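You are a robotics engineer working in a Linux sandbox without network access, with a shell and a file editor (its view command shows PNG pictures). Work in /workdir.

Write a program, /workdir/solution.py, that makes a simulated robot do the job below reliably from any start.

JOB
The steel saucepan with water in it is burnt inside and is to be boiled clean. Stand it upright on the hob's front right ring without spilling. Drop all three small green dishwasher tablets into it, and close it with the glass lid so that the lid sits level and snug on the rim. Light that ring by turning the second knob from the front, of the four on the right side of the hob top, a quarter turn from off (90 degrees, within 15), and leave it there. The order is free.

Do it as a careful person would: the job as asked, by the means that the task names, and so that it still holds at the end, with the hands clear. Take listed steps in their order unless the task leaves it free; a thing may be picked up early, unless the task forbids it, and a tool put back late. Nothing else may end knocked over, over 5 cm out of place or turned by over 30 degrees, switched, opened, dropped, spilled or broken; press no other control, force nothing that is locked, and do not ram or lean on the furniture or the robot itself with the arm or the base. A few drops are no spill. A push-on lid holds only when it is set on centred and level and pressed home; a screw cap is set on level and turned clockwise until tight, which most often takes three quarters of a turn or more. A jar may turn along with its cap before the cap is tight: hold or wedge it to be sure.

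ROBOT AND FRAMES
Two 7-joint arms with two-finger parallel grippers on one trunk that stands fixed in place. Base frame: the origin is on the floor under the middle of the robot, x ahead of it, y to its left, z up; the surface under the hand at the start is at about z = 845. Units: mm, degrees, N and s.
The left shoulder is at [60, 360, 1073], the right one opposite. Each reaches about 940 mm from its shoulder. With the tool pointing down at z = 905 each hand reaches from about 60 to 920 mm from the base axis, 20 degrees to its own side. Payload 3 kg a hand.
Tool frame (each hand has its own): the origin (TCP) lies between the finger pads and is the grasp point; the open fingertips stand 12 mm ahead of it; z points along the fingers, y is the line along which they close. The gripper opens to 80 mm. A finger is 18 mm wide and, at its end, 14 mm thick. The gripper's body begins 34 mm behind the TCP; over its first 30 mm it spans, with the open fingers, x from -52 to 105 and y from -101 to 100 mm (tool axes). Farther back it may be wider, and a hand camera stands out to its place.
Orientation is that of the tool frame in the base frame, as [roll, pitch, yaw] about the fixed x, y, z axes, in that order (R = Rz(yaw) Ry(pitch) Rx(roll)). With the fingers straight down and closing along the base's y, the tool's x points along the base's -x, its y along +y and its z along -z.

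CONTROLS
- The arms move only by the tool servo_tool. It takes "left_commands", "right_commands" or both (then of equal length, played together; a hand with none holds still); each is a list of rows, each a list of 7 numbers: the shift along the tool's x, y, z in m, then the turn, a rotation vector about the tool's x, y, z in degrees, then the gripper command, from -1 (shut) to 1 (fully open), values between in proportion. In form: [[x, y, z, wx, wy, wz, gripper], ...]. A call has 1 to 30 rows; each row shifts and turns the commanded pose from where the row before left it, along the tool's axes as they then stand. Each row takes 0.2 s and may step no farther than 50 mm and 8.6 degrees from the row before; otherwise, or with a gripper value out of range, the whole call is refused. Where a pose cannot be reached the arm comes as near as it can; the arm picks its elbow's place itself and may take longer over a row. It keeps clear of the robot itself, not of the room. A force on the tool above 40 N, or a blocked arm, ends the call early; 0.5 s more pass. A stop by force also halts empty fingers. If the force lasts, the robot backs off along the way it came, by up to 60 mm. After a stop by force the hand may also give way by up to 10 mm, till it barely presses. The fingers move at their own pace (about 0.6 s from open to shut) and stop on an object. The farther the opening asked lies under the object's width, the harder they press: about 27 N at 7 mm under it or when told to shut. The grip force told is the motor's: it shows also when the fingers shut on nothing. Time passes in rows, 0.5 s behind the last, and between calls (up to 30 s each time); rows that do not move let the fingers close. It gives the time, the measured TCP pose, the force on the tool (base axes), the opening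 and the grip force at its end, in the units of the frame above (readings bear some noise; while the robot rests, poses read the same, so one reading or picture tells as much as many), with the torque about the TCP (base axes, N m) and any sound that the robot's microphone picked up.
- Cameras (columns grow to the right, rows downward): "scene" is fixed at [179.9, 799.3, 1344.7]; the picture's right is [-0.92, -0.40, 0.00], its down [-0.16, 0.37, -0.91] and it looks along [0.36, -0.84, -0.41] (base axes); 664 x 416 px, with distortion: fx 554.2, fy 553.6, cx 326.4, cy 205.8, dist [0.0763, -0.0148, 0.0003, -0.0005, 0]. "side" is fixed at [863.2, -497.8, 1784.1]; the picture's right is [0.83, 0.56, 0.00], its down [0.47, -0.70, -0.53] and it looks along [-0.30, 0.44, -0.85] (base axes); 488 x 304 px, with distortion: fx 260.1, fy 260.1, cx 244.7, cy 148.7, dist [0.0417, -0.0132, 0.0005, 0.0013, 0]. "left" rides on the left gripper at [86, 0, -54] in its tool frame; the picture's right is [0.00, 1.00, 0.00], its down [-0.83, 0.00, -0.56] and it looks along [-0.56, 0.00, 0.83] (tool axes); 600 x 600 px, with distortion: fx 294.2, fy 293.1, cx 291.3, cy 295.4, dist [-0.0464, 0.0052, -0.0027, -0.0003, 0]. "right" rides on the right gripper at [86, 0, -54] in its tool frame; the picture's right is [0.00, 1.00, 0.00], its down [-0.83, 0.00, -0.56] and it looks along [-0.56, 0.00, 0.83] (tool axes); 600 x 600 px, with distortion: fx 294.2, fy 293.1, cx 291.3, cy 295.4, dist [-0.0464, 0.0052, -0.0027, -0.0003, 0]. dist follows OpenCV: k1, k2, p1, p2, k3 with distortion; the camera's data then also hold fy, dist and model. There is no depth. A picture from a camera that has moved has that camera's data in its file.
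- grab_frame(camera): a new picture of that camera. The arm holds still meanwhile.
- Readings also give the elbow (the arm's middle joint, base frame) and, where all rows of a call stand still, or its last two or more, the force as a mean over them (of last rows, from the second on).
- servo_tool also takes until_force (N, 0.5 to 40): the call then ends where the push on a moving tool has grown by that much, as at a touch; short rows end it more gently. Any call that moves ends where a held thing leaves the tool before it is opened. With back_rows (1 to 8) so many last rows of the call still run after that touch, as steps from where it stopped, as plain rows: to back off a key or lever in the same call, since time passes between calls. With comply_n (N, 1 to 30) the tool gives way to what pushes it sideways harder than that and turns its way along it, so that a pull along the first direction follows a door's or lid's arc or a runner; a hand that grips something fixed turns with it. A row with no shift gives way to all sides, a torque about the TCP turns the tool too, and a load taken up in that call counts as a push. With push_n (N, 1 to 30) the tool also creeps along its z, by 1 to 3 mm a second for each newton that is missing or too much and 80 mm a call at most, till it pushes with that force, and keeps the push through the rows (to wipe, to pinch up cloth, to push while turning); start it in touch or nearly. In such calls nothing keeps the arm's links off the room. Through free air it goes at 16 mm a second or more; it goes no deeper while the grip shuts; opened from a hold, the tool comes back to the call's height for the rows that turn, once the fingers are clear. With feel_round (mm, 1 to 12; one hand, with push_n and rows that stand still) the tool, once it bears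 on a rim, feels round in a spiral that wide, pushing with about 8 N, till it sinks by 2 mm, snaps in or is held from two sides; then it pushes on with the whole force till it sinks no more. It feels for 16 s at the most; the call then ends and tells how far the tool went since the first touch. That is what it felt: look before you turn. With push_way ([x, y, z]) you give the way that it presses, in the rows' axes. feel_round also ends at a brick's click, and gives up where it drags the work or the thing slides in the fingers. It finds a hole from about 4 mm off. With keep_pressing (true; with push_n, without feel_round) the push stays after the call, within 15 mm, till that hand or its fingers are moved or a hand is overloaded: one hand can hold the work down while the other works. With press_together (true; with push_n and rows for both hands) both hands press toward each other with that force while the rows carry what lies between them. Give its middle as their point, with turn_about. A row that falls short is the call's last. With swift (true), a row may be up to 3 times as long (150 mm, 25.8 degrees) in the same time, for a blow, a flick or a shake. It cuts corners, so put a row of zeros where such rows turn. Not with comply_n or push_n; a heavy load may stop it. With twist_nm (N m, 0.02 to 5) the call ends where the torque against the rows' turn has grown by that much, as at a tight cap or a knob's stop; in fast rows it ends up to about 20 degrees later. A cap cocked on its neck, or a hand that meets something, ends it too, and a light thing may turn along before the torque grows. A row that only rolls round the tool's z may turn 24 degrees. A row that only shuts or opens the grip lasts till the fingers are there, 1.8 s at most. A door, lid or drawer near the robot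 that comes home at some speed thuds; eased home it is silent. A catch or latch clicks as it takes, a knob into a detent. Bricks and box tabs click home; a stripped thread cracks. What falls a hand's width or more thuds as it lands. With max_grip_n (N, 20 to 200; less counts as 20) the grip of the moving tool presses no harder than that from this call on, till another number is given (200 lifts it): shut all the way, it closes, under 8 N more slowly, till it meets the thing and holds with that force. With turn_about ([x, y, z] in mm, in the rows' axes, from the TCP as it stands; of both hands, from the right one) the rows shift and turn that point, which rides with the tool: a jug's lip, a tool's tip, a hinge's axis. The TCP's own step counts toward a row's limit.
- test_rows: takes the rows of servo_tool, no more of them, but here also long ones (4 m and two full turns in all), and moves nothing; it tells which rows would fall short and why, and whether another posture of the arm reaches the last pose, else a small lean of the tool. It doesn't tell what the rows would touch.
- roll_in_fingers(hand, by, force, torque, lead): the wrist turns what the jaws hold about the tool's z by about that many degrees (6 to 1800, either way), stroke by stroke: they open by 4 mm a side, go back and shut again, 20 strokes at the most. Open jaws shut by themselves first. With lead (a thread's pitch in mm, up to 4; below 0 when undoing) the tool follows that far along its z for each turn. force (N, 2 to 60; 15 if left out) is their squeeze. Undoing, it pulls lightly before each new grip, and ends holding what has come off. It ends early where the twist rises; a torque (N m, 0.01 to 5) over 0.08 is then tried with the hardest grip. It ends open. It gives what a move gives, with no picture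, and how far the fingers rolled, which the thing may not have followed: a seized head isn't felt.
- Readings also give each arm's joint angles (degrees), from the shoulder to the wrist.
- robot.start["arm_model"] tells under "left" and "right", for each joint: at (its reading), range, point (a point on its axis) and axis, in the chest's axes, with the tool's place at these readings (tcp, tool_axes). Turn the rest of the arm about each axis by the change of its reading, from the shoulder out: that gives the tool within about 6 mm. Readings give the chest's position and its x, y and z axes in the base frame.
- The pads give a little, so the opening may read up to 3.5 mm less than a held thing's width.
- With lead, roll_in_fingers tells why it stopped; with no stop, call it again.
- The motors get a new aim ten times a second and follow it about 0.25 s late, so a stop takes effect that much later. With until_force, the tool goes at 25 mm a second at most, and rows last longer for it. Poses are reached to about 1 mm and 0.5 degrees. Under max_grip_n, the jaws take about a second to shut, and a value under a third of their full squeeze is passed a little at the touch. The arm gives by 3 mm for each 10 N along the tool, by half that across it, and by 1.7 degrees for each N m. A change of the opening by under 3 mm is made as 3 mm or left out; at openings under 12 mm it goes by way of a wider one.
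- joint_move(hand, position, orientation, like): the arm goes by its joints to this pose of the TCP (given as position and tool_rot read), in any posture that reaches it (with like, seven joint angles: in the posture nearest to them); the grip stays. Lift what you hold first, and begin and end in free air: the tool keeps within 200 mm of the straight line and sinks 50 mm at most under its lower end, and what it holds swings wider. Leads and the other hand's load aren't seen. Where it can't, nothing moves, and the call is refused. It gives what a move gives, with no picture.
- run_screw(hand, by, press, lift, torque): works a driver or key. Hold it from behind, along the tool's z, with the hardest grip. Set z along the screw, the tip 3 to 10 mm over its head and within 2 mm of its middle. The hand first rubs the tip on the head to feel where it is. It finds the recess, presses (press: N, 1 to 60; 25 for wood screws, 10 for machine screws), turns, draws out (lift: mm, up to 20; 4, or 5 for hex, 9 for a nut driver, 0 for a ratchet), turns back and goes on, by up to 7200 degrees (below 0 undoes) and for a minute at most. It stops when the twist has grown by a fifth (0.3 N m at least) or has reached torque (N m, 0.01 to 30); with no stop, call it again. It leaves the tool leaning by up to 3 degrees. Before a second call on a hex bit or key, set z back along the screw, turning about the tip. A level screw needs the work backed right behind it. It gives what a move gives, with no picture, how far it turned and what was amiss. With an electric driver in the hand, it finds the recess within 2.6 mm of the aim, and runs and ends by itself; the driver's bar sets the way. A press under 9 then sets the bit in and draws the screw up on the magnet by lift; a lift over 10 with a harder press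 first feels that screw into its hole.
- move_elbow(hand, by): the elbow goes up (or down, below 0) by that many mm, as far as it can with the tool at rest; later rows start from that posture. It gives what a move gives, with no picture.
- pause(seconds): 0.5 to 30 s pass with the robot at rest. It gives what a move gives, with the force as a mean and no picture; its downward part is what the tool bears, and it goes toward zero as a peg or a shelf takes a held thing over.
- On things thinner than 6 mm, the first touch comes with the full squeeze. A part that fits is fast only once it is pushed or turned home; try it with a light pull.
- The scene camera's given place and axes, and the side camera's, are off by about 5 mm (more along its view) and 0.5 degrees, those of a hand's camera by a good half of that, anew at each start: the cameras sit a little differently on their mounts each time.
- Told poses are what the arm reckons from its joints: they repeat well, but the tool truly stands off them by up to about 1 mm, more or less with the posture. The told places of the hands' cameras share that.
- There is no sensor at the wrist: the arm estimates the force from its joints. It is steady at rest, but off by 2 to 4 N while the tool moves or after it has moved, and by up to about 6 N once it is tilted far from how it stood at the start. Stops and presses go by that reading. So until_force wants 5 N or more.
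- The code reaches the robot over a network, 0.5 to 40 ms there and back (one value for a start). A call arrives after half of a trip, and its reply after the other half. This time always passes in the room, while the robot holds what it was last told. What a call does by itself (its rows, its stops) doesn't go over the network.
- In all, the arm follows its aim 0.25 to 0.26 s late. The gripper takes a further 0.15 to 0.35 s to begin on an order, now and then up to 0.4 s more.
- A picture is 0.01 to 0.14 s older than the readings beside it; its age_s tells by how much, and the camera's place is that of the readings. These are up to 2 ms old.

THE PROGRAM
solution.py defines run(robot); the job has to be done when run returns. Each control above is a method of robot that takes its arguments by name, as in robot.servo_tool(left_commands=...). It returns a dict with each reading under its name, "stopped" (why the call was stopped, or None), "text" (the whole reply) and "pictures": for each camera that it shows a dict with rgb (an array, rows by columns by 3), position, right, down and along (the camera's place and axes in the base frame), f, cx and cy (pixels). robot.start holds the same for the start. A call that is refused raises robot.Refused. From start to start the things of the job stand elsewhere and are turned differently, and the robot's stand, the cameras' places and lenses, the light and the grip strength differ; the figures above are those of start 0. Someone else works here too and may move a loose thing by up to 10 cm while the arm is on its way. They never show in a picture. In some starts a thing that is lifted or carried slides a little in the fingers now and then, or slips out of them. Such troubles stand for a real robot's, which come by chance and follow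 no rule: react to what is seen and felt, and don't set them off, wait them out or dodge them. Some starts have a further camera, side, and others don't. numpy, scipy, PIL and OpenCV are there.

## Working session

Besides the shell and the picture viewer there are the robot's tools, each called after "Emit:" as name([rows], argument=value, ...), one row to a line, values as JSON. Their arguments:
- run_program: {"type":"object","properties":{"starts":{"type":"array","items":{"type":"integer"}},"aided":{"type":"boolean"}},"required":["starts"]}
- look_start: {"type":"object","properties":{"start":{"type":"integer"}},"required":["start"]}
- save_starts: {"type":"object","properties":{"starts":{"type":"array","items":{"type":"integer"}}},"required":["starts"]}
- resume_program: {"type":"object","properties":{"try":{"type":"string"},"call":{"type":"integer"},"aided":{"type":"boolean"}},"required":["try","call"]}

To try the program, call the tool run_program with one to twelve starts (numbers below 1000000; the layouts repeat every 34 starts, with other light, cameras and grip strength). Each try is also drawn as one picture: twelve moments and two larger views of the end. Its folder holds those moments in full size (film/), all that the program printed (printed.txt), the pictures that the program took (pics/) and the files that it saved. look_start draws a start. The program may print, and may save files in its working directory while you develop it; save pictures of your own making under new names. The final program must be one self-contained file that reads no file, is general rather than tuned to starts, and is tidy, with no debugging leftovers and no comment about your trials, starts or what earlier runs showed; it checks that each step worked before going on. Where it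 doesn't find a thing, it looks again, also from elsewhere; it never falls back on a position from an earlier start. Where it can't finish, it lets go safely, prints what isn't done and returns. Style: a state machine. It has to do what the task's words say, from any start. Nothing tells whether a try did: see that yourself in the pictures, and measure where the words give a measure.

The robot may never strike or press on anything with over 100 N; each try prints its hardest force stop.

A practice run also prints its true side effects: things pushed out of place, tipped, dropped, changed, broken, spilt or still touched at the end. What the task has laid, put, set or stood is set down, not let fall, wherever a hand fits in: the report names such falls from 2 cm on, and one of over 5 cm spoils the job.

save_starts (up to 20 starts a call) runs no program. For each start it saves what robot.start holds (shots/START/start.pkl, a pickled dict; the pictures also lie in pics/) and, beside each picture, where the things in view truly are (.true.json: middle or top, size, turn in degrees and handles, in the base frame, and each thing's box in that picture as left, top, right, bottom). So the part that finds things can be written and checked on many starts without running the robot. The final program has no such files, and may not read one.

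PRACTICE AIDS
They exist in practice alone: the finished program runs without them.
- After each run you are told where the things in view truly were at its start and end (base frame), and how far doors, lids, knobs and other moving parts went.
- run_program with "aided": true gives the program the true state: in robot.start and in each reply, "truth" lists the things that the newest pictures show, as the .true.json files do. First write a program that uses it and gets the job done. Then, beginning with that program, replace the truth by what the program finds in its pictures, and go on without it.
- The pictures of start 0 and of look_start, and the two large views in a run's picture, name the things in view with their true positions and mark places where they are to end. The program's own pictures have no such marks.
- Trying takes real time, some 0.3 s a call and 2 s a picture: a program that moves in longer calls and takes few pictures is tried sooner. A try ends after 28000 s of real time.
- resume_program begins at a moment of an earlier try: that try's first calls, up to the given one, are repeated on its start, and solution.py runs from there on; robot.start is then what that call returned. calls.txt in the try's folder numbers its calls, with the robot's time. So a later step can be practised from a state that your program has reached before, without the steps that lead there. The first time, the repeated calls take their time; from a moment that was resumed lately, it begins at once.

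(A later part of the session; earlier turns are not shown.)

```bash
cd /workdir/dev; cat p6_job.py
```

```text
# ----------------------------------------------------------- state machine

class Job:
    """Each state is a method that does one step, checks it and returns the next state."""

    MAX_STEPS, MAX_TROUBLES = 90, 8

    def __init__(self, robot):
        self.arms = Arms(robot)
        self.scene = None
        self.surveys = self.searches = 0
        self.cramped = []                   # places of tablets that no hand fits round while the pan stands as it does
        self.tried = []                     # the poses in which a hand has gone for a tablet
        self.knob_off = None                # the way the knob's mark points at off
        self.lid_tries = 0
        self.in_pan = 0
        self.lit = self.on_ring = self.closed = False

    def run(self):
        state, troubles = self.survey, Counter()
        for _ in range(self.MAX_STEPS):
            try:
                state = state()
            except (Trouble, ValueError) as trouble:    # a ValueError is a fit that had nothing to go by
                print(f"{state.__name__}: {trouble}")
                troubles[state.__name__] += 1
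                if troubles[state.__name__] == self.MAX_TROUBLES:
                    break
                state = self.recover
            if state is None:
                break
        self.finish()

    # ---- looking and choosing

    def look_round(self):
        """Pictures of the whole worktop, each time from somewhat other places."""
        left, right = self.arms.hands
        shift = 45 * unit(140.0 * self.surveys) * (self.surveys > 0) + WORKTOP * UP
        self.surveys += 1
        views = []
        for hand, looks in ((left, [(570, 290, 0, 385, -10), (540, 20, 45, 330, -20), (580, 60, -125, 360, -10)]),
                            (right, [(430, -110, 0, 385, -20), (450, -430, 15, 385, -20),
                                     (650, -480, 90, 385, -10), (650, -230, 150, 385, -10)])):
            self.arms.other(hand).park()
            views += [hand.look_at(shift + [x, y, 0], yaw, height, lean) for x, y, yaw, height, lean in looks]
        return views

    def survey(self):
        """Find all things of the job and map the worktop round them."""
        views, old = self.look_round(), self.scene
        if old is None:
            calibrate(views, [hand.camera for hand in self.arms.hands], WORKTOP)
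        hob = old.hob if old else find_hob(views)
        if hob is None:
            raise Trouble("the hob is not to be seen")
        lid = find_lid(views, [(at_height(hob.knobs[1], WORKTOP + LID_REST) + 150 * unit(hob.yaw - 90), 260)])
        if lid is None and self.on_ring:
            return self.search_lid
        if lid is None and old is None:
            raise Trouble("the lid is not to be seen")
        pan = find_pan(views, hob.ring)
        if pan is None:
            raise Trouble("the saucepan is not to be seen")
        scene = self.scene = Scene(hob, pan, old.lid if lid is None else lid, old.trivet if old else lid)
        for view in views:
            scene.add_view(view)
        shown = count_in_pan(min(views, key=lambda view: gap_xy(view.position, pan.rim)), pan)
        for green in (True, False):
            if green or shown + len(scene.tablets) < 3:
                scene.add_tablets(views, hob.ring + 450 * unit(hob.yaw - 95), 480, green)
        self.in_pan = int(np.clip(3 - len(scene.tablets), 0, max(shown, self.in_pan)))
        self.cramped, self.on_ring = [], False
        self.arms.cruise = CRUISE_HIGH if scene.pan_on_hob else CRUISE_LOW
        return self.check_pan if scene.pan_on_hob else self.choose

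    def look_at_pan(self, hand, yaw):
        """Measure the pan anew, following it if it was moved."""
        scene = self.scene
        for turn in (0, 45, -45):
            view = hand.look_at(scene.pan.on_handle(70), yaw + turn, WORKTOP + 385 - scene.pan.rim[2])
            rim = find_rim(view, scene.pan.rim, 130)
            if rim is None:
                continue
            way, plain = find_handle(view, rim)
            moved = gap_xy(rim, scene.pan.rim) > 40 or abs(wrap(way - scene.pan.yaw)) > 25
            scene.pan = Pan(rim, way if plain > 0.2 else scene.pan.yaw)
            if plain > 0.2 and not moved:
                return view
        raise Trouble("the saucepan is not where it stood")

    @property
    def free_tablets(self):
        return [t for t in self.scene.tablets if all(gap_xy(t.top, place) > 20 for place in self.cramped)]

    def choose(self):
        scene = self.scene
        if self.in_pan < 3 and scene.tablets:
            return self.fetch_tablet if self.free_tablets else self.slide_pan
        if self.in_pan < 3 and self.searches < 3:
            self.searches += 1
            return self.survey
        if not scene.pan_on_hob and not can_lift(self.arms, scene.pan):
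            return self.slide_pan
        if not self.lit:
            return self.light_ring
        if not self.on_ring:
            return self.carry_pan
        return None if self.closed else self.fetch_lid

    # ---- tablets

    def fetch_tablet(self):
        scene, arms = self.scene, self.arms
        tablet = max(self.free_tablets, key=lambda t: (t.green, gap_xy(t.top, scene.pan.rim)))
        grasp = plan_tablet_grasp(scene, arms.hands, tablet, self.in_pan, self.tried)
        hand, yaw = (grasp.hand, grasp.pose.yaw) if grasp else (arms.left if scene.pan_on_hob else arms.right, 0.0)
        arms.other(hand).park()
        view = hand.look_at(tablet.top, yaw, arms.cruise + 70 - tablet.top[2], -15)
        scene.tablets.remove(tablet)
        scene.add_view(view)
        sightings = (t for green, reach in ((True, 130), (False, 25))
                     for t in scene.add_tablets([view], tablet.top, reach, green))
        seen = next((t for t in sightings if gap_xy(t.top, tablet.top) < 25), None)
        if seen is None:
            return self.choose
        grasp = plan_tablet_grasp(scene, [hand], seen, self.in_pan, self.tried)
        if grasp is None:
            self.cramped.append(seen.top)
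            return self.choose
        self.tried.append(grasp.pose)
        hand.straddle(grasp.pose, grasp.opening)
        hand.close_on("tablet", *TABLET_GRIP)
        hand.took_from = grasp.pose
        scene.tablets.remove(seen)
        hand.move(grasp.pose.raised(30), step=15)
        hand.check_grip("tablet", *TABLET_GRIP)
        return self.drop_tablet

    def drop_tablet(self):
        scene = self.scene
        hand = next(hand for hand in self.arms.hands if hand.took_from)
        poses = [pose for pose in drop_poses(scene.pan, self.in_pan) if hand.reaches(pose.raised(70))]
        if not poses:
            raise Trouble(f"the {hand.side} hand does not reach into the pan")
        drop = min(poses, key=lambda pose: abs(hand.turn(hand.pose, pose)))
        hand.travel(drop.raised(75))
        rim = find_rim(hand.look(), scene.pan.rim, 30, 0.33)
        if rim is None or gap_xy(rim, scene.pan.rim) > 9:
            before = scene.pan
            self.look_at_pan(hand, drop.yaw)
            drop.position += scene.pan.rim - before.rim
            hand.travel(drop.raised(75))
        hand.move(drop.raised(35))
        hand.lower(drop)
        hand.check_grip("tablet", *TABLET_GRIP)
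        hand.let_go(12)
        self.in_pan += 1
        hand.move(drop.raised(75))
        return self.choose if self.in_pan < 3 else self.check_tablets

    def check_tablets(self):
        """Count them in the pan; where some do not show there, make sure that none lies outside."""
        hand = self.arms.left if self.scene.pan_on_hob else self.arms.right
        self.arms.other(hand).park()
        view = self.look_at_pan(hand, hand.pose.yaw)
        if not self.scene.pan_on_hob:
            self.scene.add_view(view)
        return self.choose if count_in_pan(view, self.scene.pan) >= 3 else self.survey

    # ---- pan

    def slide_pan(self):
        """Slide and turn the pan by its handle to where both hands reach it, clear of any tablet."""
        scene, hand = self.scene, self.arms.right
        if scene.pan_on_hob:
            raise Trouble("no hand fits round the tablets that are left")
        self.arms.left.park()
        scene.add_view(self.look_at_pan(hand, scene.pan.yaw + 180))
        way = plan_slide(scene, self.arms)
        stroke = longest_stroke(hand, way)
        if len(stroke) < 2:
            raise Trouble("sliding the pan does not help")
        hand.straddle(stroke[0], 56)
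        hand.close_on("pan's handle", 21)
        if hand.move(*stroke[1:], step=8, touch=20):
            raise Trouble("the pan met something")
        hand.check_grip("pan's handle", 21)
        hand.let_go(35)
        hand.move(hand.pose.raised(60))
        scene.pan, self.cramped = way[len(stroke) - 1], []
        self.look_at_pan(hand, hand.pose.yaw)
        return self.choose

    def carry_pan(self):
        """Both hands lift the pan over the lid and the knobs. If one loses it, the nearer place takes it."""
        scene, arms = self.scene, self.arms
        left, right = arms.hands
        viewer = left if scene.pan_on_hob else right
        arms.other(viewer).park()
        self.look_at_pan(viewer, scene.pan.yaw + 180)
        if not can_lift(arms, scene.pan):
            return self.slide_pan
        goal = Pan(scene.hob.ring + PAN_H * UP, scene.hob.yaw - 125)
        grips, ends = lifting_grips(arms, scene.pan), lifting_grips(arms, goal)
        left.park()
        right.straddle(grips[right], 56)
        left.straddle(grips[left], 40)
        left.close_on("pan's rim", 6, 4)
        right.close_on("pan's handle", 23)
        arms.cruise = CRUISE_HIGH
        try:
            arms.move({hand: [grip.raised(20)] for hand, grip in grips.items()}, step=5)
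            left.check_grip("pan's rim", 6, 4)
            right.check_grip("pan's handle", 23)
            if not arms.set_down(ends, 52):
                raise Trouble("the pan does not bear on the hob")
        except Trouble:
            nearer = min(grips, ends, key=lambda poses: gap_xy(poses[left].position, left.pose.position))
            lift = max(left.pose.position[2] - nearer[left].position[2], 25)
            places = {hand: pose.raised(0 if hand.gap > 2.5 else 60) for hand, pose in nearer.items()}
            arms.set_down(places, lift, touch=12)
            raise
        scene.pan = goal
        left.let_go(34)
        right.let_go(32)
        arms.move({hand: [hand.pose.raised(110)] for hand in arms.hands})
        return self.check_pan

    def check_pan(self):
        """Measure the rim from straight above, which is also what the lid needs."""
        scene, hand = self.scene, self.arms.left
        self.arms.right.park()
        rim = find_rim(hand.look_at(scene.pan.rim, -75, 215, -20), scene.pan.rim, 110)
        if rim is None:
            raise Trouble("the saucepan does not show on the hob")
        scene.pan.rim = rim
        self.on_ring = gap_xy(rim, scene.hob.ring) < 15
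        return self.choose

    # ---- knob

    def turn_knob(self, angle):
        """Bring the second knob to this angle from off, reading its mark before and after."""
        hand, top = self.arms.left, self.scene.hob.knobs[1]
        self.arms.right.park()
        for attempt in range(4):
            knob = read_knob(hand.look_at(top, self.scene.hob.yaw - 60 + 30 * attempt, 190, -20), top)
            if knob is None:
                continue
            middle, mark = knob
            if self.knob_off is None:
                self.knob_off = mark
            missing = wrap(self.knob_off + angle - mark)
            if abs(missing) < 5:
                return
            grip = Pose(at_height(middle, WORKTOP + 35), mark + 180)
            hand.straddle(grip, 32)
            hand.set_fingers(15)
            hand.close_on("knob", 11, 4)
            hand.move(replace(hand.pose, yaw=grip.yaw + missing), step=30)
            hand.let_go()
            hand.move(hand.pose.raised(60))
        raise Trouble("the knob does not stand as it should")

    def light_ring(self):
        self.turn_knob(90)
        self.lit = True
        return self.choose

    # ---- lid

    def search_lid(self):
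        """It is not on the worktop: look for it on the hob and on the pan."""
        scene, hand = self.scene, self.arms.left
        self.arms.right.park()
        on_pan, on_hob = scene.pan.rim + 2 * LID_SEAT * UP, (scene.hob.ring + scene.hob.knobs[1]) / 2 + 20 * UP
        views = [hand.look_at(place, yaw, WORKTOP + 385 - place[2], lean)
                 for place in (on_pan, on_hob) for yaw, lean in ((-60, -20), (0, -10))]
        lid = find_lid(views, [(on_pan, 130), (on_hob, 300)])
        if lid is None:
            raise Trouble("the lid is not to be seen")
        scene.lid = lid
        return self.fetch_lid

    def fetch_lid(self):
        """Find the lid's knob from above, then, from just over it, how high and how level the lid lies."""
        scene, hand = self.scene, self.arms.left
        self.arms.right.park()
        view = hand.look_at(scene.lid, plan_lid_grasp(scene, hand).yaw, 230, -15)
        lid = find_lid([view], [(scene.lid, 130)])
        if lid is None:
            raise Trouble("the lid is not where it lay")
        moved, scene.lid = gap_xy(lid, scene.lid) > 40, lid
        if moved:
            return self.fetch_lid
        hand.travel(plan_lid_grasp(scene, hand).raised(55))
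        found = find_band(hand.look(), lid + LID_GRIP * UP, loosely=True)
        if found is None:
            return self.fetch_lid
        band, normal = found
        scene.lid = band + LID_GRIP * (normal - UP)
        grasp = plan_lid_grasp(scene, hand)
        hand.opening = 70.0
        hand.move(grasp.raised(45))
        hand.lower(grasp)
        hand.close_on("lid's knob", 2 * LID_KNOB_R)
        hand.took_from = replace(grasp, position=scene.trivet + LID_GRIP * UP)
        hand.move(grasp.raised(30), step=15)
        return self.place_lid

    def place_lid(self):
        """See how the lid hangs in the fingers and, through its glass, the rim; then lower it level into that."""
        scene, hand = self.scene, self.arms.left
        yaw = -75.0 + 40 * (self.lid_tries % 3)
        self.lid_tries += 1
        hand.travel(Pose(scene.pan.rim + 145 * UP - 45 * unit(yaw), yaw, hand.took_from.lean))
        hand.check_grip("lid's knob", 2 * LID_KNOB_R)
        view = hand.look()
        held, rim = find_band(view, hand.pose.position), find_rim(view, scene.pan.rim, 20, 0.45)
        if held is None or rim is None:
            raise Trouble("the lid or the rim under it does not show")
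        band, normal = held
        scene.pan.rim = (rim + scene.pan.rim) / 2 if gap_xy(rim, scene.pan.rim) < 3 else rim
        level = Rotation.from_rotvec(np.cross(normal, UP)).as_matrix()
        pose = Pose.of(scene.pan.rim + LID_SEAT * UP + level @ (hand.pose.position - band), level @ hand.axes)
        hand.move(pose.raised(40), pose.raised(12), step=20)
        hand.check_grip("lid's knob", 2 * LID_KNOB_R)
        if not hand.move(pose.raised(-10), step=4, touch=7):
            raise Trouble("the lid does not come to bear on the rim")
        hand.let_go(30)
        scene.lid = scene.pan.rim + LID_SEAT * UP
        return self.check_lid

    def check_lid(self):
        """A lid that has not dropped into the rim lies aslant."""
        scene, hand = self.scene, self.arms.left
        found = find_band(hand.look(), hand.pose.position)
        if found is not None:
            scene.lid, normal = found
            self.closed = tilt(normal) < 1.5 and abs(scene.lid[2] - scene.pan.rim[2] - LID_SEAT) < 4
        hand.move(hand.pose.raised(60))
        return self.choose

    # ---- endings

    def free_hands(self):
        """Put back whatever is held, and take the hands up."""
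        for hand in self.arms.hands:
            place, hand.took_from = hand.took_from, None
            try:
                if place and hand.gap > 2.5:
                    self.arms.set_down({hand: place}, 110)
            finally:
                if hand.opening == 0:
                    hand.let_go(30)
        for hand in self.arms.hands:
            with suppress(OutOfReach):
                hand.move(hand.pose.no_lower_than(self.arms.cruise))

    def recover(self):
        self.free_hands()
        for hand in self.arms.hands:
            hand.park()
        return self.survey

    def finish(self):
        try:
            self.free_hands()
            if self.knob_off is not None and not self.scene.pan_on_hob:
                self.lit = False
                self.turn_knob(0)
            for hand in self.arms.hands:
                hand.park()
        except Trouble as trouble:
            print(f"finish: {trouble}")
        steps = {"three tablets in the pan": self.in_pan >= 3, "pan on the ring": self.on_ring,
                 "ring lit": self.lit, "lid on": self.closed}
        missing = [step for step, done in steps.items() if not done]
        print("Not done: " + ", ".join(missing) if missing else "The job is done.")


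def run(robot):
    Job(robot).run()
```

```bash
cd /workdir/dev; cat p1_head.py p4_arms.py p5_plan.py
```

```text
"""Boil the saucepan clean: tablets in, ring lit, pan on the ring, lid on.

All places come from the two hand cameras. Lengths are mm, angles degrees, and
heights in the constants are above the worktop.
"""
import itertools
from collections import Counter
from contextlib import suppress
from dataclasses import dataclass, replace

import cv2
import numpy as np
from scipy import ndimage
from scipy.optimize import least_squares
from scipy.signal import fftconvolve
from scipy.spatial.transform import Rotation

WORKTOP = 845.0
CRUISE_LOW = WORKTOP + 150          # at this z a hand clears the pan on the worktop,
CRUISE_HIGH = WORKTOP + 235         # and at this one the pan on the hob

PAN_R, PAN_WALL_R, PAN_H = 88.7, 81.5, 93.0
HANDLE_END, HANDLE_H = 265.0, 85.0
TABLET_W, TABLET_L, TABLET_H = 26.0, 36.0, 14.0
TABLET_GRIP = 27.5, 18.5            # the fingers' gap on a tablet, whichever way they hold it: middle and spread
LID_R, GLASS_R, LID_KNOB_R = 89.5, 78.3, 20.0
LID_GRIP = 43.0                     # the lid knob's middle above the lid's steel band
LID_REST = 32.0                     # that band while the lid lies on its trivet
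LID_SEAT = 5.0                      # that band above the rim while the lid is on
BURNER_R, BURNER_H, SUPPORT_H = 36.0, 35.0, 48.0
BURNER_ASIDE = 173.0                # from the foremost knob to the front right burner
KNOB_R, KNOB_BASE_H, KNOB_TOP_H, KNOB_PITCH = 19.5, 20.0, 33.0, 80.5

ELBOW_UP = [-12, -25, -12, 129, -5, 76, -22]     # the joint angles of a parked arm
UP = np.array([0.0, 0.0, 1.0])


class Trouble(Exception):
    """A step did not go as it should."""


class OutOfReach(Trouble):
    """A hand did not get all the way to its pose."""


def unit(angle):
    """Horizontal unit vector(s) at this angle from the base's x."""
    a = np.radians(angle)
    return np.stack([np.cos(a), np.sin(a), np.zeros_like(a)], -1)


def bearing(vector):
    return np.degrees(np.arctan2(vector[..., 1], vector[..., 0]))


def wrap(angle, period=360.0):
    return (angle + period / 2) % period - period / 2


def spin(vector, angle):
    return Rotation.from_euler("z", angle, degrees=True).apply(vector)


def tilt(normal):
    return np.degrees(np.arctan2(np.hypot(normal[0], normal[1]), normal[2]))


def at_height(point, z):
    return np.array([point[0], point[1], z], float)


def gap_xy(a, b):
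    return np.hypot(a[..., 0] - b[..., 0], a[..., 1] - b[..., 1])


# -------------------------------------------------------------------- arms

@dataclass
class Pose:
    """A hand pointing down, its camera behind it as seen along `yaw`; `lean` tips the fingers forward."""
    position: np.ndarray
    yaw: float
    lean: float = 0.0
    roll: float = 0.0

    @classmethod
    def of(cls, position, axes):
        yaw, pitch, roll = Rotation.from_matrix(axes * [-1, 1, -1]).as_euler("ZYX", degrees=True)
        return cls(np.array(position, float), yaw, -pitch, roll)

    @classmethod
    def looking_at(cls, target, yaw, height, lean):
        """Has the target in the clear part of the picture; a lean of -20 sees it from straight above."""
        camera = target + height * (UP - np.tan(np.radians(lean + 20)) * unit(yaw))
        return cls(camera - cls(camera, yaw, lean).axes @ [86, 0, -54], yaw, lean)

    @property
    def axes(self):
        return Rotation.from_euler("ZYX", [self.yaw, -self.lean, self.roll], degrees=True).as_matrix() * [-1, 1, -1]

    def raised(self, by):
        return replace(self, position=self.position + by * UP)

    def no_lower_than(self, z):
        return self.raised(max(z - self.position[2], 0))


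class Hand:
    """One arm with its gripper and camera."""

    def __init__(self, arms, side):
        self.arms, self.side = arms, side
        self.sign = 1 if side == "left" else -1
        self.shoulder = np.array(arms.reading["chest position"]) + [60, 360 * self.sign, 0]
        self.axes = self.measured_axes      # as commanded: the rows of a move count from these
        self.opening = 80.0
        self.took_from = None               # the pose in which it took what it holds
        self.camera = Camera()
        patches = [[(x, side * y, -18) for x in (8, 9, 10)] for side in (-1, 1) for y in (50, 52, 54)]
        view = View(arms.reading["pictures"][side], self.camera, 0)
        grey = np.median(view.sample(self.pose.position + np.array(patches) @ self.axes.T)[0], axis=(0, 1))
        self.camera.white = grey / grey.mean()

    @property
    def measured_axes(self):
        return Rotation.from_euler("xyz", self.arms.reading[self.side + "_tool_rot"], degrees=True).as_matrix()

    @property
    def pose(self):
        return Pose.of(self.arms.reading[self.side + "_position"], self.axes)

    @property
    def gap(self):
        return self.arms.reading[self.side + "_finger_gap"]

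    def wrist(self, pose):
        """The way of the fingers, the wrist's place from the shoulder and its twist from mid-range."""
        fingers = np.sin(np.radians(pose.lean)) * unit(pose.yaw) - np.cos(np.radians(pose.lean)) * UP
        place = pose.position - 207 * fingers - self.shoulder
        return fingers, place, wrap(pose.yaw - bearing(place) + 45 * self.sign)

    def turn(self, start, goal):
        """The change of yaw between two poses that stays within the wrist's range."""
        (_, here, twist_here), (_, there, twist_there) = self.wrist(start), self.wrist(goal)
        return twist_there + bearing(there) - twist_here - bearing(here)

    def reaches(self, pose, spare=0.0):
        fingers, place, twist = self.wrist(pose)
        along = (place * fingers).sum(-1)
        stretch = np.hypot(along, np.linalg.norm(np.cross(place, fingers), axis=-1) - 88)
        return ((stretch < 695 - spare) & (abs(twist) < 150) & (gap_xy(place, UP) > 290 + spare)
                & (place[..., 0] > 215))

    def move(self, *poses, **options):
        return self.arms.move({self: poses}, **options)

    def travel(self, pose):
        """Go to a pose above everything that stands on the worktop."""
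        cruise = self.arms.cruise
        self.move(self.pose.no_lower_than(cruise), pose.no_lower_than(cruise), pose)

    def set_fingers(self, opening):
        self.opening = opening
        self.arms.send({self: [[0, 0, 0, 0, 0, 0, opening / 40 - 1]]})

    def lower(self, pose):
        """Come down gently, feeling for anything in the way."""
        self.move(pose, step=10, touch=7)
        if self.pose.position[2] > pose.position[2] + 4:
            raise Trouble(f"the {self.side} hand met something on its way down")

    def straddle(self, pose, opening):
        """Bring the open fingers down on either side of a thing."""
        self.opening = opening
        self.travel(pose.raised(45))
        self.lower(pose)

    def close_on(self, name, width, slack=5.0):
        self.set_fingers(0)
        self.check_grip(name, width, slack)

    def check_grip(self, name, width, slack=5.0):
        if abs(self.gap - width) > slack:
            raise Trouble(f"the {self.side} hand does not hold the {name}: its fingers are {self.gap:.0f} mm apart")

    def let_go(self, play=20.0):
        self.took_from = None
        self.set_fingers(min(self.gap + play, 80))

    def look(self):
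        picture = self.arms.robot.grab_frame(camera=self.side)["pictures"][self.side]
        return View(picture, self.camera, self.gap if self.opening else 0)

    def look_at(self, target, yaw, height, lean=-10.0):
        """Take a picture from above a target, with the reachable yaw nearest to the given one."""
        poses = [Pose.looking_at(target, yaw + turn, height, lean + more)
                 for more in (0, 15, 30) for turn in sorted(range(-165, 181, 15), key=abs)]
        pose = next((pose for pose in poses if self.reaches(pose)), None)
        if pose is None:
            raise Trouble(f"the {self.side} hand cannot look at {target.round()}")
        if self.took_from is None:
            self.opening = 80.0
        self.travel(pose)
        return self.look()

    def park(self):
        """Wait high up on the arm's own side, and bring back an elbow that has wandered off."""
        pose = Pose(self.shoulder + [380, 190 * self.sign, 100], 0.0)
        if gap_xy(self.pose.position, pose.position) > 10:
            with suppress(OutOfReach):
                self.travel(pose)
        if abs(np.subtract(self.arms.reading[self.side + "_joint angles"], ELBOW_UP)).max() > 12:
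            self.arms.order("joint_move", hand=self.side, position=pose.position.tolist(),
                            orientation=[180, 0, 180], like=ELBOW_UP)
            self.axes = self.measured_axes


class Arms:
    """Both hands, and the latest readings of the robot."""

    def __init__(self, robot):
        self.robot, self.reading = robot, robot.start
        self.cruise = CRUISE_LOW
        self.left, self.right = self.hands = Hand(self, "left"), Hand(self, "right")

    def other(self, hand):
        return self.left if hand is self.right else self.right

    def order(self, control, **arguments):
        """Give the robot an order; returns why it was stopped, if it was."""
        try:
            self.reading = getattr(self.robot, control)(**arguments)
        except self.robot.Refused as refusal:
            raise Trouble(f"a move was refused: {refusal}") from refusal
        return self.reading["stopped"]

    def send(self, rows, **options):
        commands = {hand.side + "_commands": np.array(rows[hand], float).tolist() for hand in rows}
        return self.order("servo_tool", **commands, **options)

    @staticmethod
    def glide(hands, starts, goals, step):
        """The poses on the way; two hands move as one rigid body."""
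        changes = [np.array([hand.turn(a, b), b.lean - a.lean, b.roll - a.roll])
                   for hand, a, b in zip(hands, starts, goals)]
        length = max(max(np.linalg.norm(b.position - a.position), 6 * np.linalg.norm(change))
                     for a, b, change in zip(starts, goals, changes))
        here, there = (np.mean([pose.position for pose in poses], axis=0) for poses in (starts, goals))
        for t in np.linspace(0, 1, int(np.ceil((length - 0.1) / step)) + 1)[1:]:
            arms = [(1 - t) * spin(a.position - here, t * change[0]) + t * spin(b.position - there, (t - 1) * change[0])
                    for a, b, change in zip(starts, goals, changes)]
            yield [Pose(here + t * (there - here) + arm, *([a.yaw, a.lean, a.roll] + t * change))
                   for a, arm, change in zip(starts, arms, changes)]

    def play(self, paths, step, options):
        """Send the rows that take the hands through their poses; returns why they were stopped, if they were."""
        hands = list(paths)
        stages = [[hand.pose for hand in hands]]
        for goals in zip(*paths.values()):
            stages += self.glide(hands, stages[-1], goals, step)
        rows = {hand: [[*(a.axes.T @ (b.position - a.position) / 1000),
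                        *Rotation.from_matrix(a.axes.T @ b.axes).as_rotvec(degrees=True), hand.opening / 40 - 1]
                       for a, b in zip(poses, poses[1:])] for hand, poses in zip(hands, zip(*stages))}
        stopped = None
        for first in range(0, len(stages) - 1, 30):
            stopped = stopped or self.send({hand: rows[hand][first:first + 30] for hand in hands}, **options)
        for hand, goal in zip(hands, stages[-1]):
            astray = np.degrees(Rotation.from_matrix(goal.axes.T @ hand.measured_axes).magnitude())
            hand.axes = hand.measured_axes if astray > (1 if hand.opening > 50 else 2) else goal.axes
        return stopped

    def move(self, paths, step=46.0, touch=None):
        """Take the hands through their poses, `step` mm a row. True if a touch of `touch` N ended it."""
        for _ in range(2):
            stopped = self.play(paths, step, {"until_force": touch} if touch else {})
            if stopped and not touch:
                raise Trouble(stopped)
            paths = {hand: poses[-1:] for hand, poses in paths.items()}
            short = [hand for hand, (goal,) in paths.items() if np.linalg.norm(hand.pose.position - goal.position) > 8]
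            if stopped or not short:
                return bool(stopped)
        raise OutOfReach(f"the {short[0].side} hand fell short of {paths[short[0]][0].position.round()}")

    def set_down(self, poses, lift, touch=6):
        """Bring what the hands hold to `lift` above these poses and lower it until it bears."""
        self.move({hand: [hand.pose.no_lower_than(pose.position[2] + lift), pose.raised(lift), pose.raised(25)]
                   for hand, pose in poses.items()}, step=16)
        return self.move({hand: [pose.raised(-10)] for hand, pose in poses.items()}, step=4, touch=touch)


# ---------------------------------------------------------------- planning

class Scene:
    """The things of the job, and a map of the worktop round them."""

    def __init__(self, hob, pan, lid, trivet):
        self.hob, self.pan, self.lid, self.trivet = hob, pan, lid, trivet
        self.tablets = []
        self.grid = Grid((130, -900), (1000, 520), 2.5)
        self.bare = np.zeros(self.grid.shape, bool)
        self.steepness = np.zeros(self.grid.shape)

    @property
    def pan_on_hob(self):
        return self.pan.rim[2] > WORKTOP + PAN_H + SUPPORT_H / 2

    def add_view(self, view):
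        """Each cell of the map is taken from the view that sees it most steeply, a newer one first."""
        points = self.grid.points(WORKTOP)
        seen, hidden = view.sample(points)[1], self.pan.hides(view, points)
        steepness = (view.position[2] - WORKTOP) / np.linalg.norm(points - view.position, axis=-1)
        newer = seen & ~hidden & (steepness > self.steepness - 0.04)
        tablets = ndimage.binary_dilation(green_cells(view, self.grid, WORKTOP), iterations=4)
        self.bare[newer] = (wood_cells(view, self.grid, WORKTOP) | tablets)[newer]
        self.steepness[newer] = steepness[newer]
        beside_pan = gap_xy(points, self.pan.rim) < PAN_R + 20
        self.bare |= beside_pan & hidden & (self.steepness == 0)

    def add_tablets(self, views, near, reach, green):
        """Enter the tablets of one colour outside the pan, each as the steepest view shows it; returns those seen."""
        grid = Grid.around(near, reach + 30, 1.0)
        sightings = [(gap_xy(tablet.top, view.position), tablet) for view in views
                     for tablet in find_tablets(view, grid, WORKTOP + TABLET_H, green)
                     if gap_xy(tablet.top, near) < reach and not self.pan.hides(view, tablet.top)
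                     and (green or gap_xy(tablet.top, self.lid) > LID_R)]
        found = []
        for _, tablet in sorted(sightings, key=lambda sighting: sighting[0]):
            if all(gap_xy(tablet.top, other.top) > 25 for other in found):
                found.append(tablet)
                self.bare |= (gap_xy(self.grid.xy, tablet.top) < 28) & (not green)
        self.tablets = found + [old for old in self.tablets if all(gap_xy(old.top, t.top) > 25 for t in found)]
        return found

    def floor(self):
        """The cells in front of the worktop's edge."""
        top = ndimage.binary_opening(self.bare, iterations=3)
        return ndimage.binary_dilation(~np.maximum.accumulate(top, axis=0), iterations=4)

    def heights(self, lid=True, skip=None):
        """How high things stand over each cell; what is not known counts as tall."""
        xy, hob = self.grid.xy, self.hob
        back, left = ((xy - hob.ring[:2]) @ unit(hob.yaw + turn)[:2] for turn in (0, 90))
        clutter = ndimage.binary_opening(~self.bare & ~self.floor(), np.ones((2, 2)))
        clutter &= (gap_xy(xy, self.pan.rim) > PAN_R + 8) & (self.pan.handle_gap(xy) > 20)
        bulky = ndimage.binary_dilation(ndimage.binary_opening(clutter, iterations=3), iterations=12)
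        layers = [clutter * np.select([left > -250, gap_xy(xy, self.trivet) < 160, bulky], [12, 22, 250], 12),
                  ((back > -120) & (left > -112)) * SUPPORT_H]
        layers += [(gap_xy(xy, knob) < KNOB_R + 2) * KNOB_TOP_H for knob in hob.knobs]
        layers += [(gap_xy(xy, t.top) < 20) * TABLET_H for t in self.tablets if t is not skip]
        if lid:
            dome = np.interp(gap_xy(xy, self.lid), [LID_KNOB_R, LID_KNOB_R + 3, LID_R], [48, 24, 0])
            layers.append((gap_xy(xy, self.lid) < LID_R + 2) * (dome + self.lid[2] - WORKTOP))
        return np.max(layers, axis=0)

    def clearance(self, near, **left_out):
        """A function that tells how far a hand in a pose near this place stays from everything."""
        local, levels = Grid.around(near, 220, 4.0), np.arange(2, 260, 4.0)
        heights = self.grid.read(ndimage.maximum_filter(self.heights(**left_out), 2), local.xy)
        pan = (gap_xy(local.xy, self.pan.rim) < PAN_R + 2) | (self.pan.handle_gap(local.xy) < 14)
        heights = np.maximum(heights, pan * (self.pan.rim[2] - WORKTOP + 4))
        room = ndimage.distance_transform_edt(heights[..., None] < levels, sampling=4.0) - 2

        def measure(pose, opening):
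            cells = (pose.position + hand_outline(opening) @ pose.axes.T - [*local.low, WORKTOP + 2]) / 4
            return ndimage.map_coordinates(room, cells.T, order=1, mode="nearest").min()
        return measure


def hand_outline(opening):
    """Points on the outside of the fingers, the gripper's body and the camera, in the tool's axes."""
    fingers = [(x, side * (opening / 2 + y), z) for x in (-9, 0, 9) for side in (-1, 1)
               for y, z in ((0, 12), (14, 12), (18, -4), (24, -20))]
    body = itertools.product(np.linspace(-52, 52, 7), np.linspace(-101, 101, 13), (-34, -60, -90, -120))
    camera = itertools.product((70, 88, 105), (-30, -10, 10, 30), (-34, -70))
    return np.array([*fingers, *body, *camera], float)


@dataclass
class Grasp:
    hand: Hand
    pose: Pose
    opening: float


def drop_poses(pan, count):
    """Over a place in the pan of its own for each tablet, the fingers opening along the wall."""
    way = pan.yaw + 120 * count
    return [Pose(pan.rim + 36 * unit(way) - 18 * UP, way + turn) for turn in (0, 180)]


def plan_tablet_grasp(scene, hands, tablet, count, tried):
    """The plainest grasp with room round it, by a hand that also reaches the pan, or None.

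    Grasps like those in `tried` come last.
    """
    room = scene.clearance(tablet.top, skip=tablet)
    options = []
    for turn, skew, lean in itertools.product((0, 90, 180, 270), (0, -12, 12), (0, -12, 12, -22, 20, -30)):
        width, length = (TABLET_L, TABLET_W) if turn % 180 else (TABLET_W, TABLET_L)
        middle = Pose(at_height(tablet.top, WORKTOP + 15 + abs(lean) / 12), tablet.yaw + turn + skew, lean)
        repeats = sum(gap_xy(old.position, tablet.top) < 20 and abs(wrap(old.yaw - middle.yaw, 180)) < 30
                      for old in tried)
        for hand in hands:
            if not (hand.reaches(middle) and hand.reaches(middle.raised(150))
                    and any(hand.reaches(drop.raised(70)) for drop in drop_poses(scene.pan, count))):
                continue
            for play, shift in itertools.product((20, 11), (0, -length / 6, length / 6)):
                pose = replace(middle, position=middle.position + shift * unit(middle.yaw))
                opening = width + play + length * np.sin(np.radians(abs(skew)))
                spare = room(pose, opening)
                awkward = width / 5 + abs(lean) / 6 + abs(skew) / 3 + abs(shift) / 2 + abs(hand.wrist(pose)[2]) / 100
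                if spare > 1.5:
                    merit = 5 * np.log(min(spare, 15)) + play / 4 - awkward - 20 * repeats
                    options.append((merit, Grasp(hand, pose, opening)))
    return max(options, key=lambda option: option[0])[1] if options else None


def plan_lid_grasp(scene, hand):
    room = scene.clearance(scene.lid, lid=False)
    poses = [Pose(scene.lid + LID_GRIP * UP, yaw, lean) for yaw in range(-180, 180, 15) for lean in (0, 8, 15)]
    poses = [pose for pose in poses if hand.reaches(pose, 10) and hand.reaches(pose.raised(150)) and room(pose, 70) > 5]
    if not poses:
        raise Trouble("no hand fits round the lid's knob")
    return max(poses, key=lambda pose: min(room(pose, 70), 25) - pose.lean - abs(hand.wrist(pose)[2]) / 20)


def lifting_grips(arms, pan):
    """One hand alone cannot keep the pan level: the right takes the handle, the left the rim opposite."""
    return {arms.left: Pose(pan.rim - 81 * unit(pan.yaw) - 16 * UP, pan.yaw + 90, 20.0),
            arms.right: Pose(pan.on_handle(190) - 2 * UP, pan.yaw + 180)}


def can_lift(arms, pan, spare=0.0):
    fit = abs(wrap(pan.yaw + 105)) < 45 - spare / 2
    for hand, grip in lifting_grips(arms, pan).items():
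        fit = fit & hand.reaches(grip, spare) & hand.reaches(grip.raised(100), spare)
    return fit


def sliding_grip(pan, turn):
    return Pose(pan.on_handle(140) - 2 * UP, pan.yaw + turn)


def plan_slide(scene, arms):
    """The pan's cheapest way over the bare worktop, off the tablets and to where both hands reach it."""
    shifts = np.arange(-20, 21) * 15.0
    x, y, turn = np.meshgrid(shifts, shifts, np.arange(36) * 10.0, indexing="ij")
    pans, cell = Pan(scene.pan.rim + np.stack([x, y, 0 * x], -1), scene.pan.yaw + turn), (20, 20, 0)
    grid, heights = scene.grid, scene.heights()
    for_foot = ndimage.distance_transform_edt((heights == 0) & ~scene.floor(), sampling=grid.step)
    for_handle = ndimage.distance_transform_edt(heights < 50, sampling=grid.step)
    room = np.min([grid.read(for_foot, pans.rim) - PAN_WALL_R]
                  + [grid.read(for_handle, pans.on_handle(u)) - 16 for u in range(105, 266, 20)], axis=0)
    usable = (room > min(room[cell], 10) - 3) & (x > shifts[0]) & (y > shifts[0])
    usable &= arms.right.reaches(sliding_grip(pans, 0)) | arms.right.reaches(sliding_grip(pans, 180))
    toll = np.where(usable, (np.clip(40 - room, 0, None) / 12) ** 2, 1e6)
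    crowding = sum(np.clip(wanted - gap_xy(part, tablet.top), 0, None) for tablet in scene.tablets
                   for part, wanted in ((pans.rim, PAN_R + 110), (pans.on_handle(190), 130)))
    ends = cost = 4 * toll + 2 * crowding + np.where(can_lift(arms, pans, 25), 0, 100 if scene.tablets else 1e6)
    strides = np.linalg.norm(np.indices((3, 3, 3)) - 1, axis=0)
    for _ in range(60):
        cost = np.minimum(cost, ndimage.grey_erosion(cost, structure=-strides, mode="wrap") + toll)
    if cost[cell] >= 1e6:
        raise Trouble("there is no free way to slide the pan within reach of both hands")
    way = [scene.pan]
    strides[1, 1, 1] = 1e6
    while cost[cell] < ends[cell]:
        around = [(index + np.arange(-1, 2)) % size for index, size in zip(cell, cost.shape)]
        best = np.unravel_index(np.argmin(cost[np.ix_(*around)] + strides), strides.shape)
        cell = tuple(indices[k] for indices, k in zip(around, best))
        way.append(Pan(pans.rim[cell], pans.yaw[cell]))
    return way


def longest_stroke(hand, way):
    """The hand's poses along as much of the way as its wrist allows in one grip."""
    def stroke(turn):
        poses = []
        for pan in way:
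            pose = sliding_grip(pan, turn)
            if not hand.reaches(pose) or (poses and abs(hand.turn(poses[-1], pose)) > 30):
                break
            poses.append(pose)
        return poses
    return max(stroke(180), stroke(0), key=len)
```

```bash
cd /workdir/runs; ls | tail -30; d=$(ls -d 027*768792*); ls $d $d/film; cat $d/printed.txt; grep -n "" $d/calls.txt | sed -n 60,110p | cut -c1-260
```

```text
025_start4096
025_start5150
025_start6022
025_start7777
025_start8123
025_start9001
025_start97
026_start15581
026_start19537
026_start198389
026_start199080
026_start235182
026_start246955
026_start253669
026_start335905
026_start363020
026_start875494
026_start984444
026_start985583
027_start215998
027_start232951
027_start241740
027_start346487
027_start37619
027_start416001
027_start440550
027_start614352
027_start710734
027_start768792
027_start783043
027_start768792:
calls.txt
film
film.png
pics
printed.txt
solution.py

027_start768792/film:
00_0s.png
01_23s.png
02_58s.png
03_76s.png
04_94s.png
05_113s.png
06_126s.png
07_149s.png
08_182s.png
09_225s.png
10_255s.png
11_286s.png
carry_pan: stopped in row 8 (left hand): the held thing left the tool; the commanded pose is now the measured one
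The job is done.
60:60 118.5 s servo_tool
61:61 119.6 s servo_tool
62:62 123.7 s servo_tool
63:63 125.1 s servo_tool
64:64 126.0 s servo_tool
65:65 129.5 s servo_tool
66:66 129.5 s grab_frame
67:67 133.2 s servo_tool
68:68 136.4 s servo_tool
69:69 136.4 s grab_frame
70:70 138.6 s servo_tool
71:71 140.8 s servo_tool
72:72 145.1 s servo_tool
73:73 147.5 s servo_tool
74:74 149.0 s servo_tool
75:75 150.6 s servo_tool
76:76 152.1 s servo_tool
77:77 154.2 s servo_tool
78:78 156.9 s servo_tool
79:79 159.2 s servo_tool
80:80 160.3 s servo_tool
81:81 161.5 s servo_tool
82:82 162.6 s servo_tool
83:83 163.9 s servo_tool
84:84 168.0 s servo_tool
85:85 171.3 s servo_tool
86:86 173.8 s servo_tool
87:87 173.8 s grab_frame
88:88 176.4 s servo_tool
89:89 176.4 s grab_frame
90:90 181.6 s servo_tool
91:91 181.6 s grab_frame
92:92 185.6 s servo_tool
93:93 186.9 s joint_move
94:94 190.3 s servo_tool
95:95 190.4 s grab_frame
96:96 193.1 s servo_tool
97:97 193.1 s grab_frame
98:98 195.6 s servo_tool
99:99 195.6 s grab_frame
100:100 198.5 s servo_tool
101:101 198.5 s grab_frame
102:102 213.9 s servo_tool
103:103 213.9 s grab_frame
104:104 216.3 s servo_tool
105:105 218.6 s servo_tool
106:106 222.9 s servo_tool
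107:107 225.2 s servo_tool
108:108 226.5 s servo_tool
109:109 228.1 s servo_tool
110:110 229.6 s servo_tool
```

```bash
cd /workdir/dev; cat dbg.py mkfault.py st.py ends.py; cat p3_find.py | head -120
```

```text
# ===== development shim
np.set_printoptions(precision=1, suppress=True, linewidth=200)
def _log(*a):
    with open('log.txt','a') as f: print(*a,file=f)
def _wrap_fn(name):
    f=globals()[name]
    def g(*a,**k):
        r=f(*a,**k); 
        if name=='plan_tablet_grasp' and r: _log('    ',name,r.hand.side,r.pose,r.opening)
        elif name=='find_band' and r: _log('    ',name,r[0],'rel',r[0]-a[1],np.degrees(r[1][:2]),round(fit_band(a[0],*r,(GLASS_R,LID_R))[2],2))
        elif name=='find_rim' and r is not None: _log('    ',name,r,np.round(fit_circle(a[0],r,PAN_R)[1:],2).tolist())
        elif name=='plan_slide': _log('    ',name,len(r),r[-1])
        else: _log('    ',name,r)
        return r
    globals()[name]=g
for _n in 'calibrate find_hob find_pan find_lid find_rim read_knob count_in_pan plan_tablet_grasp plan_slide find_band'.split(): _wrap_fn(_n)
def _wrap_state(name):
    f=getattr(Job,name)
    def g(self,*a):
        _log('==',name,self.arms.reading['time'])
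        try: r=f(self,*a)
        except Trouble as t: _log('   TROUBLE',t); raise
        if name=='survey' and self.scene: _log('    ',self.scene.tablets,[h.camera.error for h in self.arms.hands])
        if name=='look_at_pan': _log('    ',self.scene.pan)
        return r
    g.__name__=name; setattr(Job,name,g)
for _n in [n for n in vars(Job) if callable(getattr(Job,n)) and n not in ('__init__','run','choose')]: _wrap_state(_n)
class _R:
    def __init__(s,r): s.r=r; s.start=r.start; s.Refused=r.Refused; s.n=0
    def __getattr__(s,name):
        def call(**k):
            o=getattr(s.r,name)(**k); s.n+=1
            hs=[h for h in ('left','right') if h+'_commands' in k or k.get('hand')==h]
            if name=='grab_frame': _log(f'  {s.n} pic',k['camera'])
            for h in hs:
                if h+'_position' in o: _log(f'  {s.n} {h[0]} n{len(k.get(h+"_commands",[]))} t{o["time"]}',o[h+'_position'],o[h+'_tool_rot'],'F',o[h+'_contact_force'],'gap',o[h+'_finger_gap'],'q',[round(x) for x in o[h+'_joint angles']],o['stopped'] or '',*[l for l in o['text'].split('\n') if 'sound' in l or 'hear' in l or 'feel' in l])
            return o
        return call
def run(robot):
    Job(_R(robot)).run()
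import pickle,sys,os
# usage: mkfault.py "{layout:(state,occurrence,hand,call-in-state-with-both/any,frac)}"
F=eval(sys.argv[1]); tab={}
for s,f in F.items():
    st=pickle.load(open(f'/workdir/shots/{s}/start.pkl','rb')); tab[tuple(st['left_position'])+tuple(st['right_position'])]=f
os.system('./build.sh dbg')
open('/workdir/solution.py','a').write('''
_FAULTS=%r
_cur=[None]; _cnt=Counter(); _calls=[0]
def _track(name):
    f=getattr(Job,name)
    def g(self,*a):
        _cur[0]=name; _cnt[name]+=1; _calls[0]=0
        try: return f(self,*a)
        finally: _cur[0]=None
    g.__name__=name; setattr(Job,name,g)
for _n in ('drop_tablet','carry_pan','place_lid'): _track(_n)
class _F:
    def __init__(s,r):
        s.r=r; s.start=r.start; s.Refused=r.Refused
        key=np.r_[r.start['left_position'],r.start['right_position']]
        s.f=_FAULTS[min(_FAULTS,key=lambda k:np.abs(np.array(k)-key).sum())]; _log('FAULT planned',s.f)
    def __getattr__(s,n): return getattr(s.r,n)
    def servo_tool(s,**k):
        hs=[h for h in ('left','right') if h+'_commands' in k]
        if s.f and _cur[0]==s.f[0] and _cnt[_cur[0]]==s.f[1] and (_cur[0]!='carry_pan' or len(hs)==2):
            _calls[0]+=1
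            if _calls[0]==s.f[3]:
                h=s.f[2] or hs[0]; n=max(1,round(len(k[hs[0]+'_commands'])*s.f[4])); s.f=None
                s.r.servo_tool(**{x+'_commands':k[x+'_commands'][:n] for x in hs})
                s.r.servo_tool(**{h+'_commands':[[0,0,0,0,0,0,1]]})
                o=s.r.servo_tool(**{h+'_commands':[[0,0,0,0,0,0,-1]]})
                t=s.r.grab_frame(camera='scene'); _log('FAULT now',[(x['name'],x['centre'],x.get('tilt')) for x in t.get('truth',[]) if x['name'] in ('saucepan','saucepan lid','dishwasher tablet')])
                o=dict(o); o['stopped']='the held thing left the tool'; return o
        return s.r.servo_tool(**k)
def run(robot):
    Job(_R(_F(robot))).run()
'''%tab)
import sys,re,glob
ab={'survey':'S','fetch_tablet':'t','drop_tablet':'d','check_tablets':'C','look_at_pan':'.','slide_pan':'SL','light_ring':'K','turn_knob':'','carry_pan':'P','check_pan':'p','fetch_lid':'L','place_lid':'l','check_lid':'c','finish':'F','look_round':'','search_lid':'SRCH','free_hands':'','recover':'!R'}
for d in sorted(sum((glob.glob(f'/workdir/runs/{p}*') for p in sys.argv[1:]),[])):
    log=open(d+'/log.txt').read().split('\n')
    print(d.split('/')[-1].ljust(14),' '.join(filter(None,(ab.get(l.split()[1],l.split()[1]) for l in log if l.startswith('==')))),
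      '| in',[int(l.split()[-1]) for l in log if 'count_in_pan' in l],'| rim',[l.split(',')[-1].strip(' ]') if 'None' not in l else None for l in log if 'find_rim' in l].__str__().replace("'",''))
    for l in log:
        if 'TROUBLE' in l or 'FAULT' in l or ('heard' in l and 'click' not in l): print('      ',l[:260])
import sys,glob,numpy as np
from PIL import Image,ImageDraw
ims=[]
for d in sorted(glob.glob(f'/workdir/runs/{sys.argv[1]}_*')):
    im=Image.open(sorted(glob.glob(d+'/film/*.png'))[-1]).convert('RGB'); im=im.resize((400,250)); ImageDraw.Draw(im).text((4,4),d.split('_')[-1],fill=(255,255,0)); ims.append(np.array(im))
while len(ims)%4: ims.append(ims[0]*0)
Image.fromarray(np.vstack([np.hstack(ims[i:i+4]) for i in range(0,len(ims),4)])).save('/tmp/ends.png')
# ------------------------------------------------------------ finding things

@dataclass
class Pan:
    rim: np.ndarray                 # the middle of the rim
    yaw: float                      # the way the handle points

    def on_handle(self, distance):
        return self.rim + distance * unit(self.yaw) + (HANDLE_H - PAN_H) * UP

    def handle_gap(self, points):
        along = np.clip((points[..., :2] - self.rim[:2]) @ unit(self.yaw)[:2], 0, HANDLE_END)
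        return gap_xy(points, self.rim + along[..., None] * unit(self.yaw))

    def hides(self, view, points):
        """Which of these points lie behind the pan or its handle in the view."""
        def ray_at(z):
            share = (z - points[..., 2:]) / (view.position[2] - points[..., 2:])
            return points + share * (view.position - points)
        body = [gap_xy(ray_at(self.rim[2] - depth), self.rim) < PAN_R + 6 for depth in (0, 30, 60, PAN_H)]
        return np.any(body, axis=0) | (self.handle_gap(ray_at(self.rim[2] - 6)) < 20)


@dataclass(eq=False)
class Tablet:
    top: np.ndarray
    yaw: float                      # the way its long side runs
    green: bool                     # False if it shows its white underside


@dataclass
class Hob:
    ring: np.ndarray                # the front right ring, on top of the pan support
    knobs: np.ndarray               # the tops of the four knobs, from the front
    yaw: float                      # the way from its front to its back


def find_hob(views):
    """A row of four round knobs with a black burner cap beside the foremost, or None."""
    grid = Grid((350, -150), (1050, 650), 1.5)
    knobs = ndimage.maximum_filter(np.max([circle_score(v, grid, WORKTOP + KNOB_BASE_H, KNOB_R) for v in views], 0), 3)
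    caps = {view: disc_score(view, grid, WORKTOP + BURNER_H, BURNER_R) for view in views}
    any_cap = ndimage.maximum_filter(np.max(list(caps.values()), 0), 9)
    rows = []
    for yaw in np.arange(-8.0, 8.1, 1.0):
        steps, aside = np.outer(np.arange(4) * KNOB_PITCH, unit(yaw)), BURNER_ASIDE * unit(yaw + 90)
        row = np.mean([grid.read(knobs, grid.xy + step[:2]) for step in steps], 0)
        first, score = grid.best(row * grid.read(any_cap, grid.xy + aside[:2]), WORKTOP + KNOB_TOP_H)
        rows.append((score, Hob(at_height(first + aside, WORKTOP + SUPPORT_H), first + steps, yaw)))
    score, hob = max(rows, key=lambda row: row[0])
    near = gap_xy(grid.xy, hob.ring) < 15
    nearest_first = [caps[view] - gap_xy(view.position, hob.ring) / 1000 for view in views]
    cap, plain = grid.best(np.max(nearest_first, 0) * near, hob.ring[2])
    return replace(hob, ring=(hob.ring + cap) / 2) if score > 0.22 and plain > 0.3 else None


def read_knob(view, top):
    """A hob knob seen from above: (middle of its top, the way its mark points), or None."""
    base = top + (KNOB_BASE_H - KNOB_TOP_H) * UP
    grid = Grid.around(top, 36, 0.5)
    centre, _ = grid.best(circle_score(view, grid, base[2], KNOB_R) * (gap_xy(grid.xy, top) < 10), base[2])
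    centre, radius, share = fit_circle(view, centre, KNOB_R)
    if share < 0.3 or abs(radius - KNOB_R) > 2:
        return None
    centre[2] = top[2]
    rgb, _ = view.sample(grid.points(top[2]))
    tone = cv2.GaussianBlur(np.log(rgb.mean(-1)), (0, 0), 1)
    gx, gy = np.gradient(tone)
    bar = np.degrees(np.angle(-((gx + 1j * gy) ** 2)[gap_xy(grid.xy, centre) < 13].sum())) / 2
    along, across = ((grid.xy - centre[:2]) @ unit(bar + turn)[:2] for turn in (0, 90))
    groove = (ndimage.median_filter(tone, 15) - tone) * (abs(across) < 2.5)
    ahead, behind = (groove[abs(along - end) < 3].max() for end in (12, -12))
    if abs(ahead - behind) < 0.15:
        return None
    return centre, bar if ahead > behind else bar + 180


def find_handle(view, rim, expected=None):
    """The way the handle points from this rim, and how plainly it shows."""
    yaws = np.arange(0, 360, 0.5) if expected is None else expected + np.arange(-30, 30, 0.5)
    along = np.linspace(112, 240, 33)
    half = np.interp(along, [112, 150, 240], [8.5, 9.5, 12.5])
    axis = rim + (HANDLE_H - PAN_H + 2) * UP + unit(yaws)[:, None] * along[:, None]

    def strip(offset):
        return view.sample(axis + unit(yaws + 90)[:, None] * offset[:, None])

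    middle, seen = strip(0 * half)
    sides = []
    for side in (1, -1):
        inner, (outer, seen_outer) = strip(side * (half - 2.5))[0], strip(side * (half + 3))
        step = np.linalg.norm(np.log(inner + 10) - np.log(outer + 10), axis=-1)
        sides.append((np.clip(step / 0.6, 0, 1) * (1 - woodiness(inner)) * (1 - woodiness(middle))
                      * (0.5 + 0.5 * woodiness(outer)) * seen * seen_outer).mean(1))
    score = ndimage.gaussian_filter1d(np.sqrt(sides[0] * sides[1]), 1, mode="wrap")
    return wrap(yaws[score.argmax()]), score.max()


def find_rim(view, near, reach, share=0.58):
    """The middle of the pan's rim within `reach` of a guess, if this share of it shows, or None."""
    grid = Grid.around(near, reach + PAN_R + 10, 1.5)
    hollow = 1 - ring_mean(woodiness(view.sample(grid.points(near[2]))[0]), grid, 45, 80)
    score = circle_score(view, grid, near[2], PAN_R) * hollow * (gap_xy(grid.xy, near) < reach)
    fits = [fit_circle(view, guess, PAN_R) for guess in grid.peaks(score, near[2], 8)]
    fits = [fit for fit in fits if abs(fit[1] - PAN_R) < 3 and fit[2] > share]
    return max(fits, key=lambda fit: fit[2] - 0.05 * abs(fit[1] - PAN_R))[0] if fits else None


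def find_pan(views, ring):
    """The best of all steel rims of the pan's size with a long handle, on the worktop or the hob, or None."""
    places = (Grid((200, -850), (950, 200), 2.5), WORKTOP + PAN_H), (Grid.around(ring, 220, 2.5), ring[2] + PAN_H)
    found = []
    for view, (grid, z) in itertools.product(views, places):
        rgb, seen = view.sample(grid.points(z))
        hollow = ring_mean((1 - woodiness(rgb)) * seen, grid, 45, 80)
        rim, score = grid.best(circle_score(view, grid, z, PAN_R) * hollow, z)
        yaw, plain = max((find_handle(v, rim) for v in views), key=lambda handle: handle[1])
        found.append((score * plain, Pan(rim, yaw)))
    score, pan = max(found, key=lambda candidate: candidate[0])
    return pan if score > 0.18 else None
```

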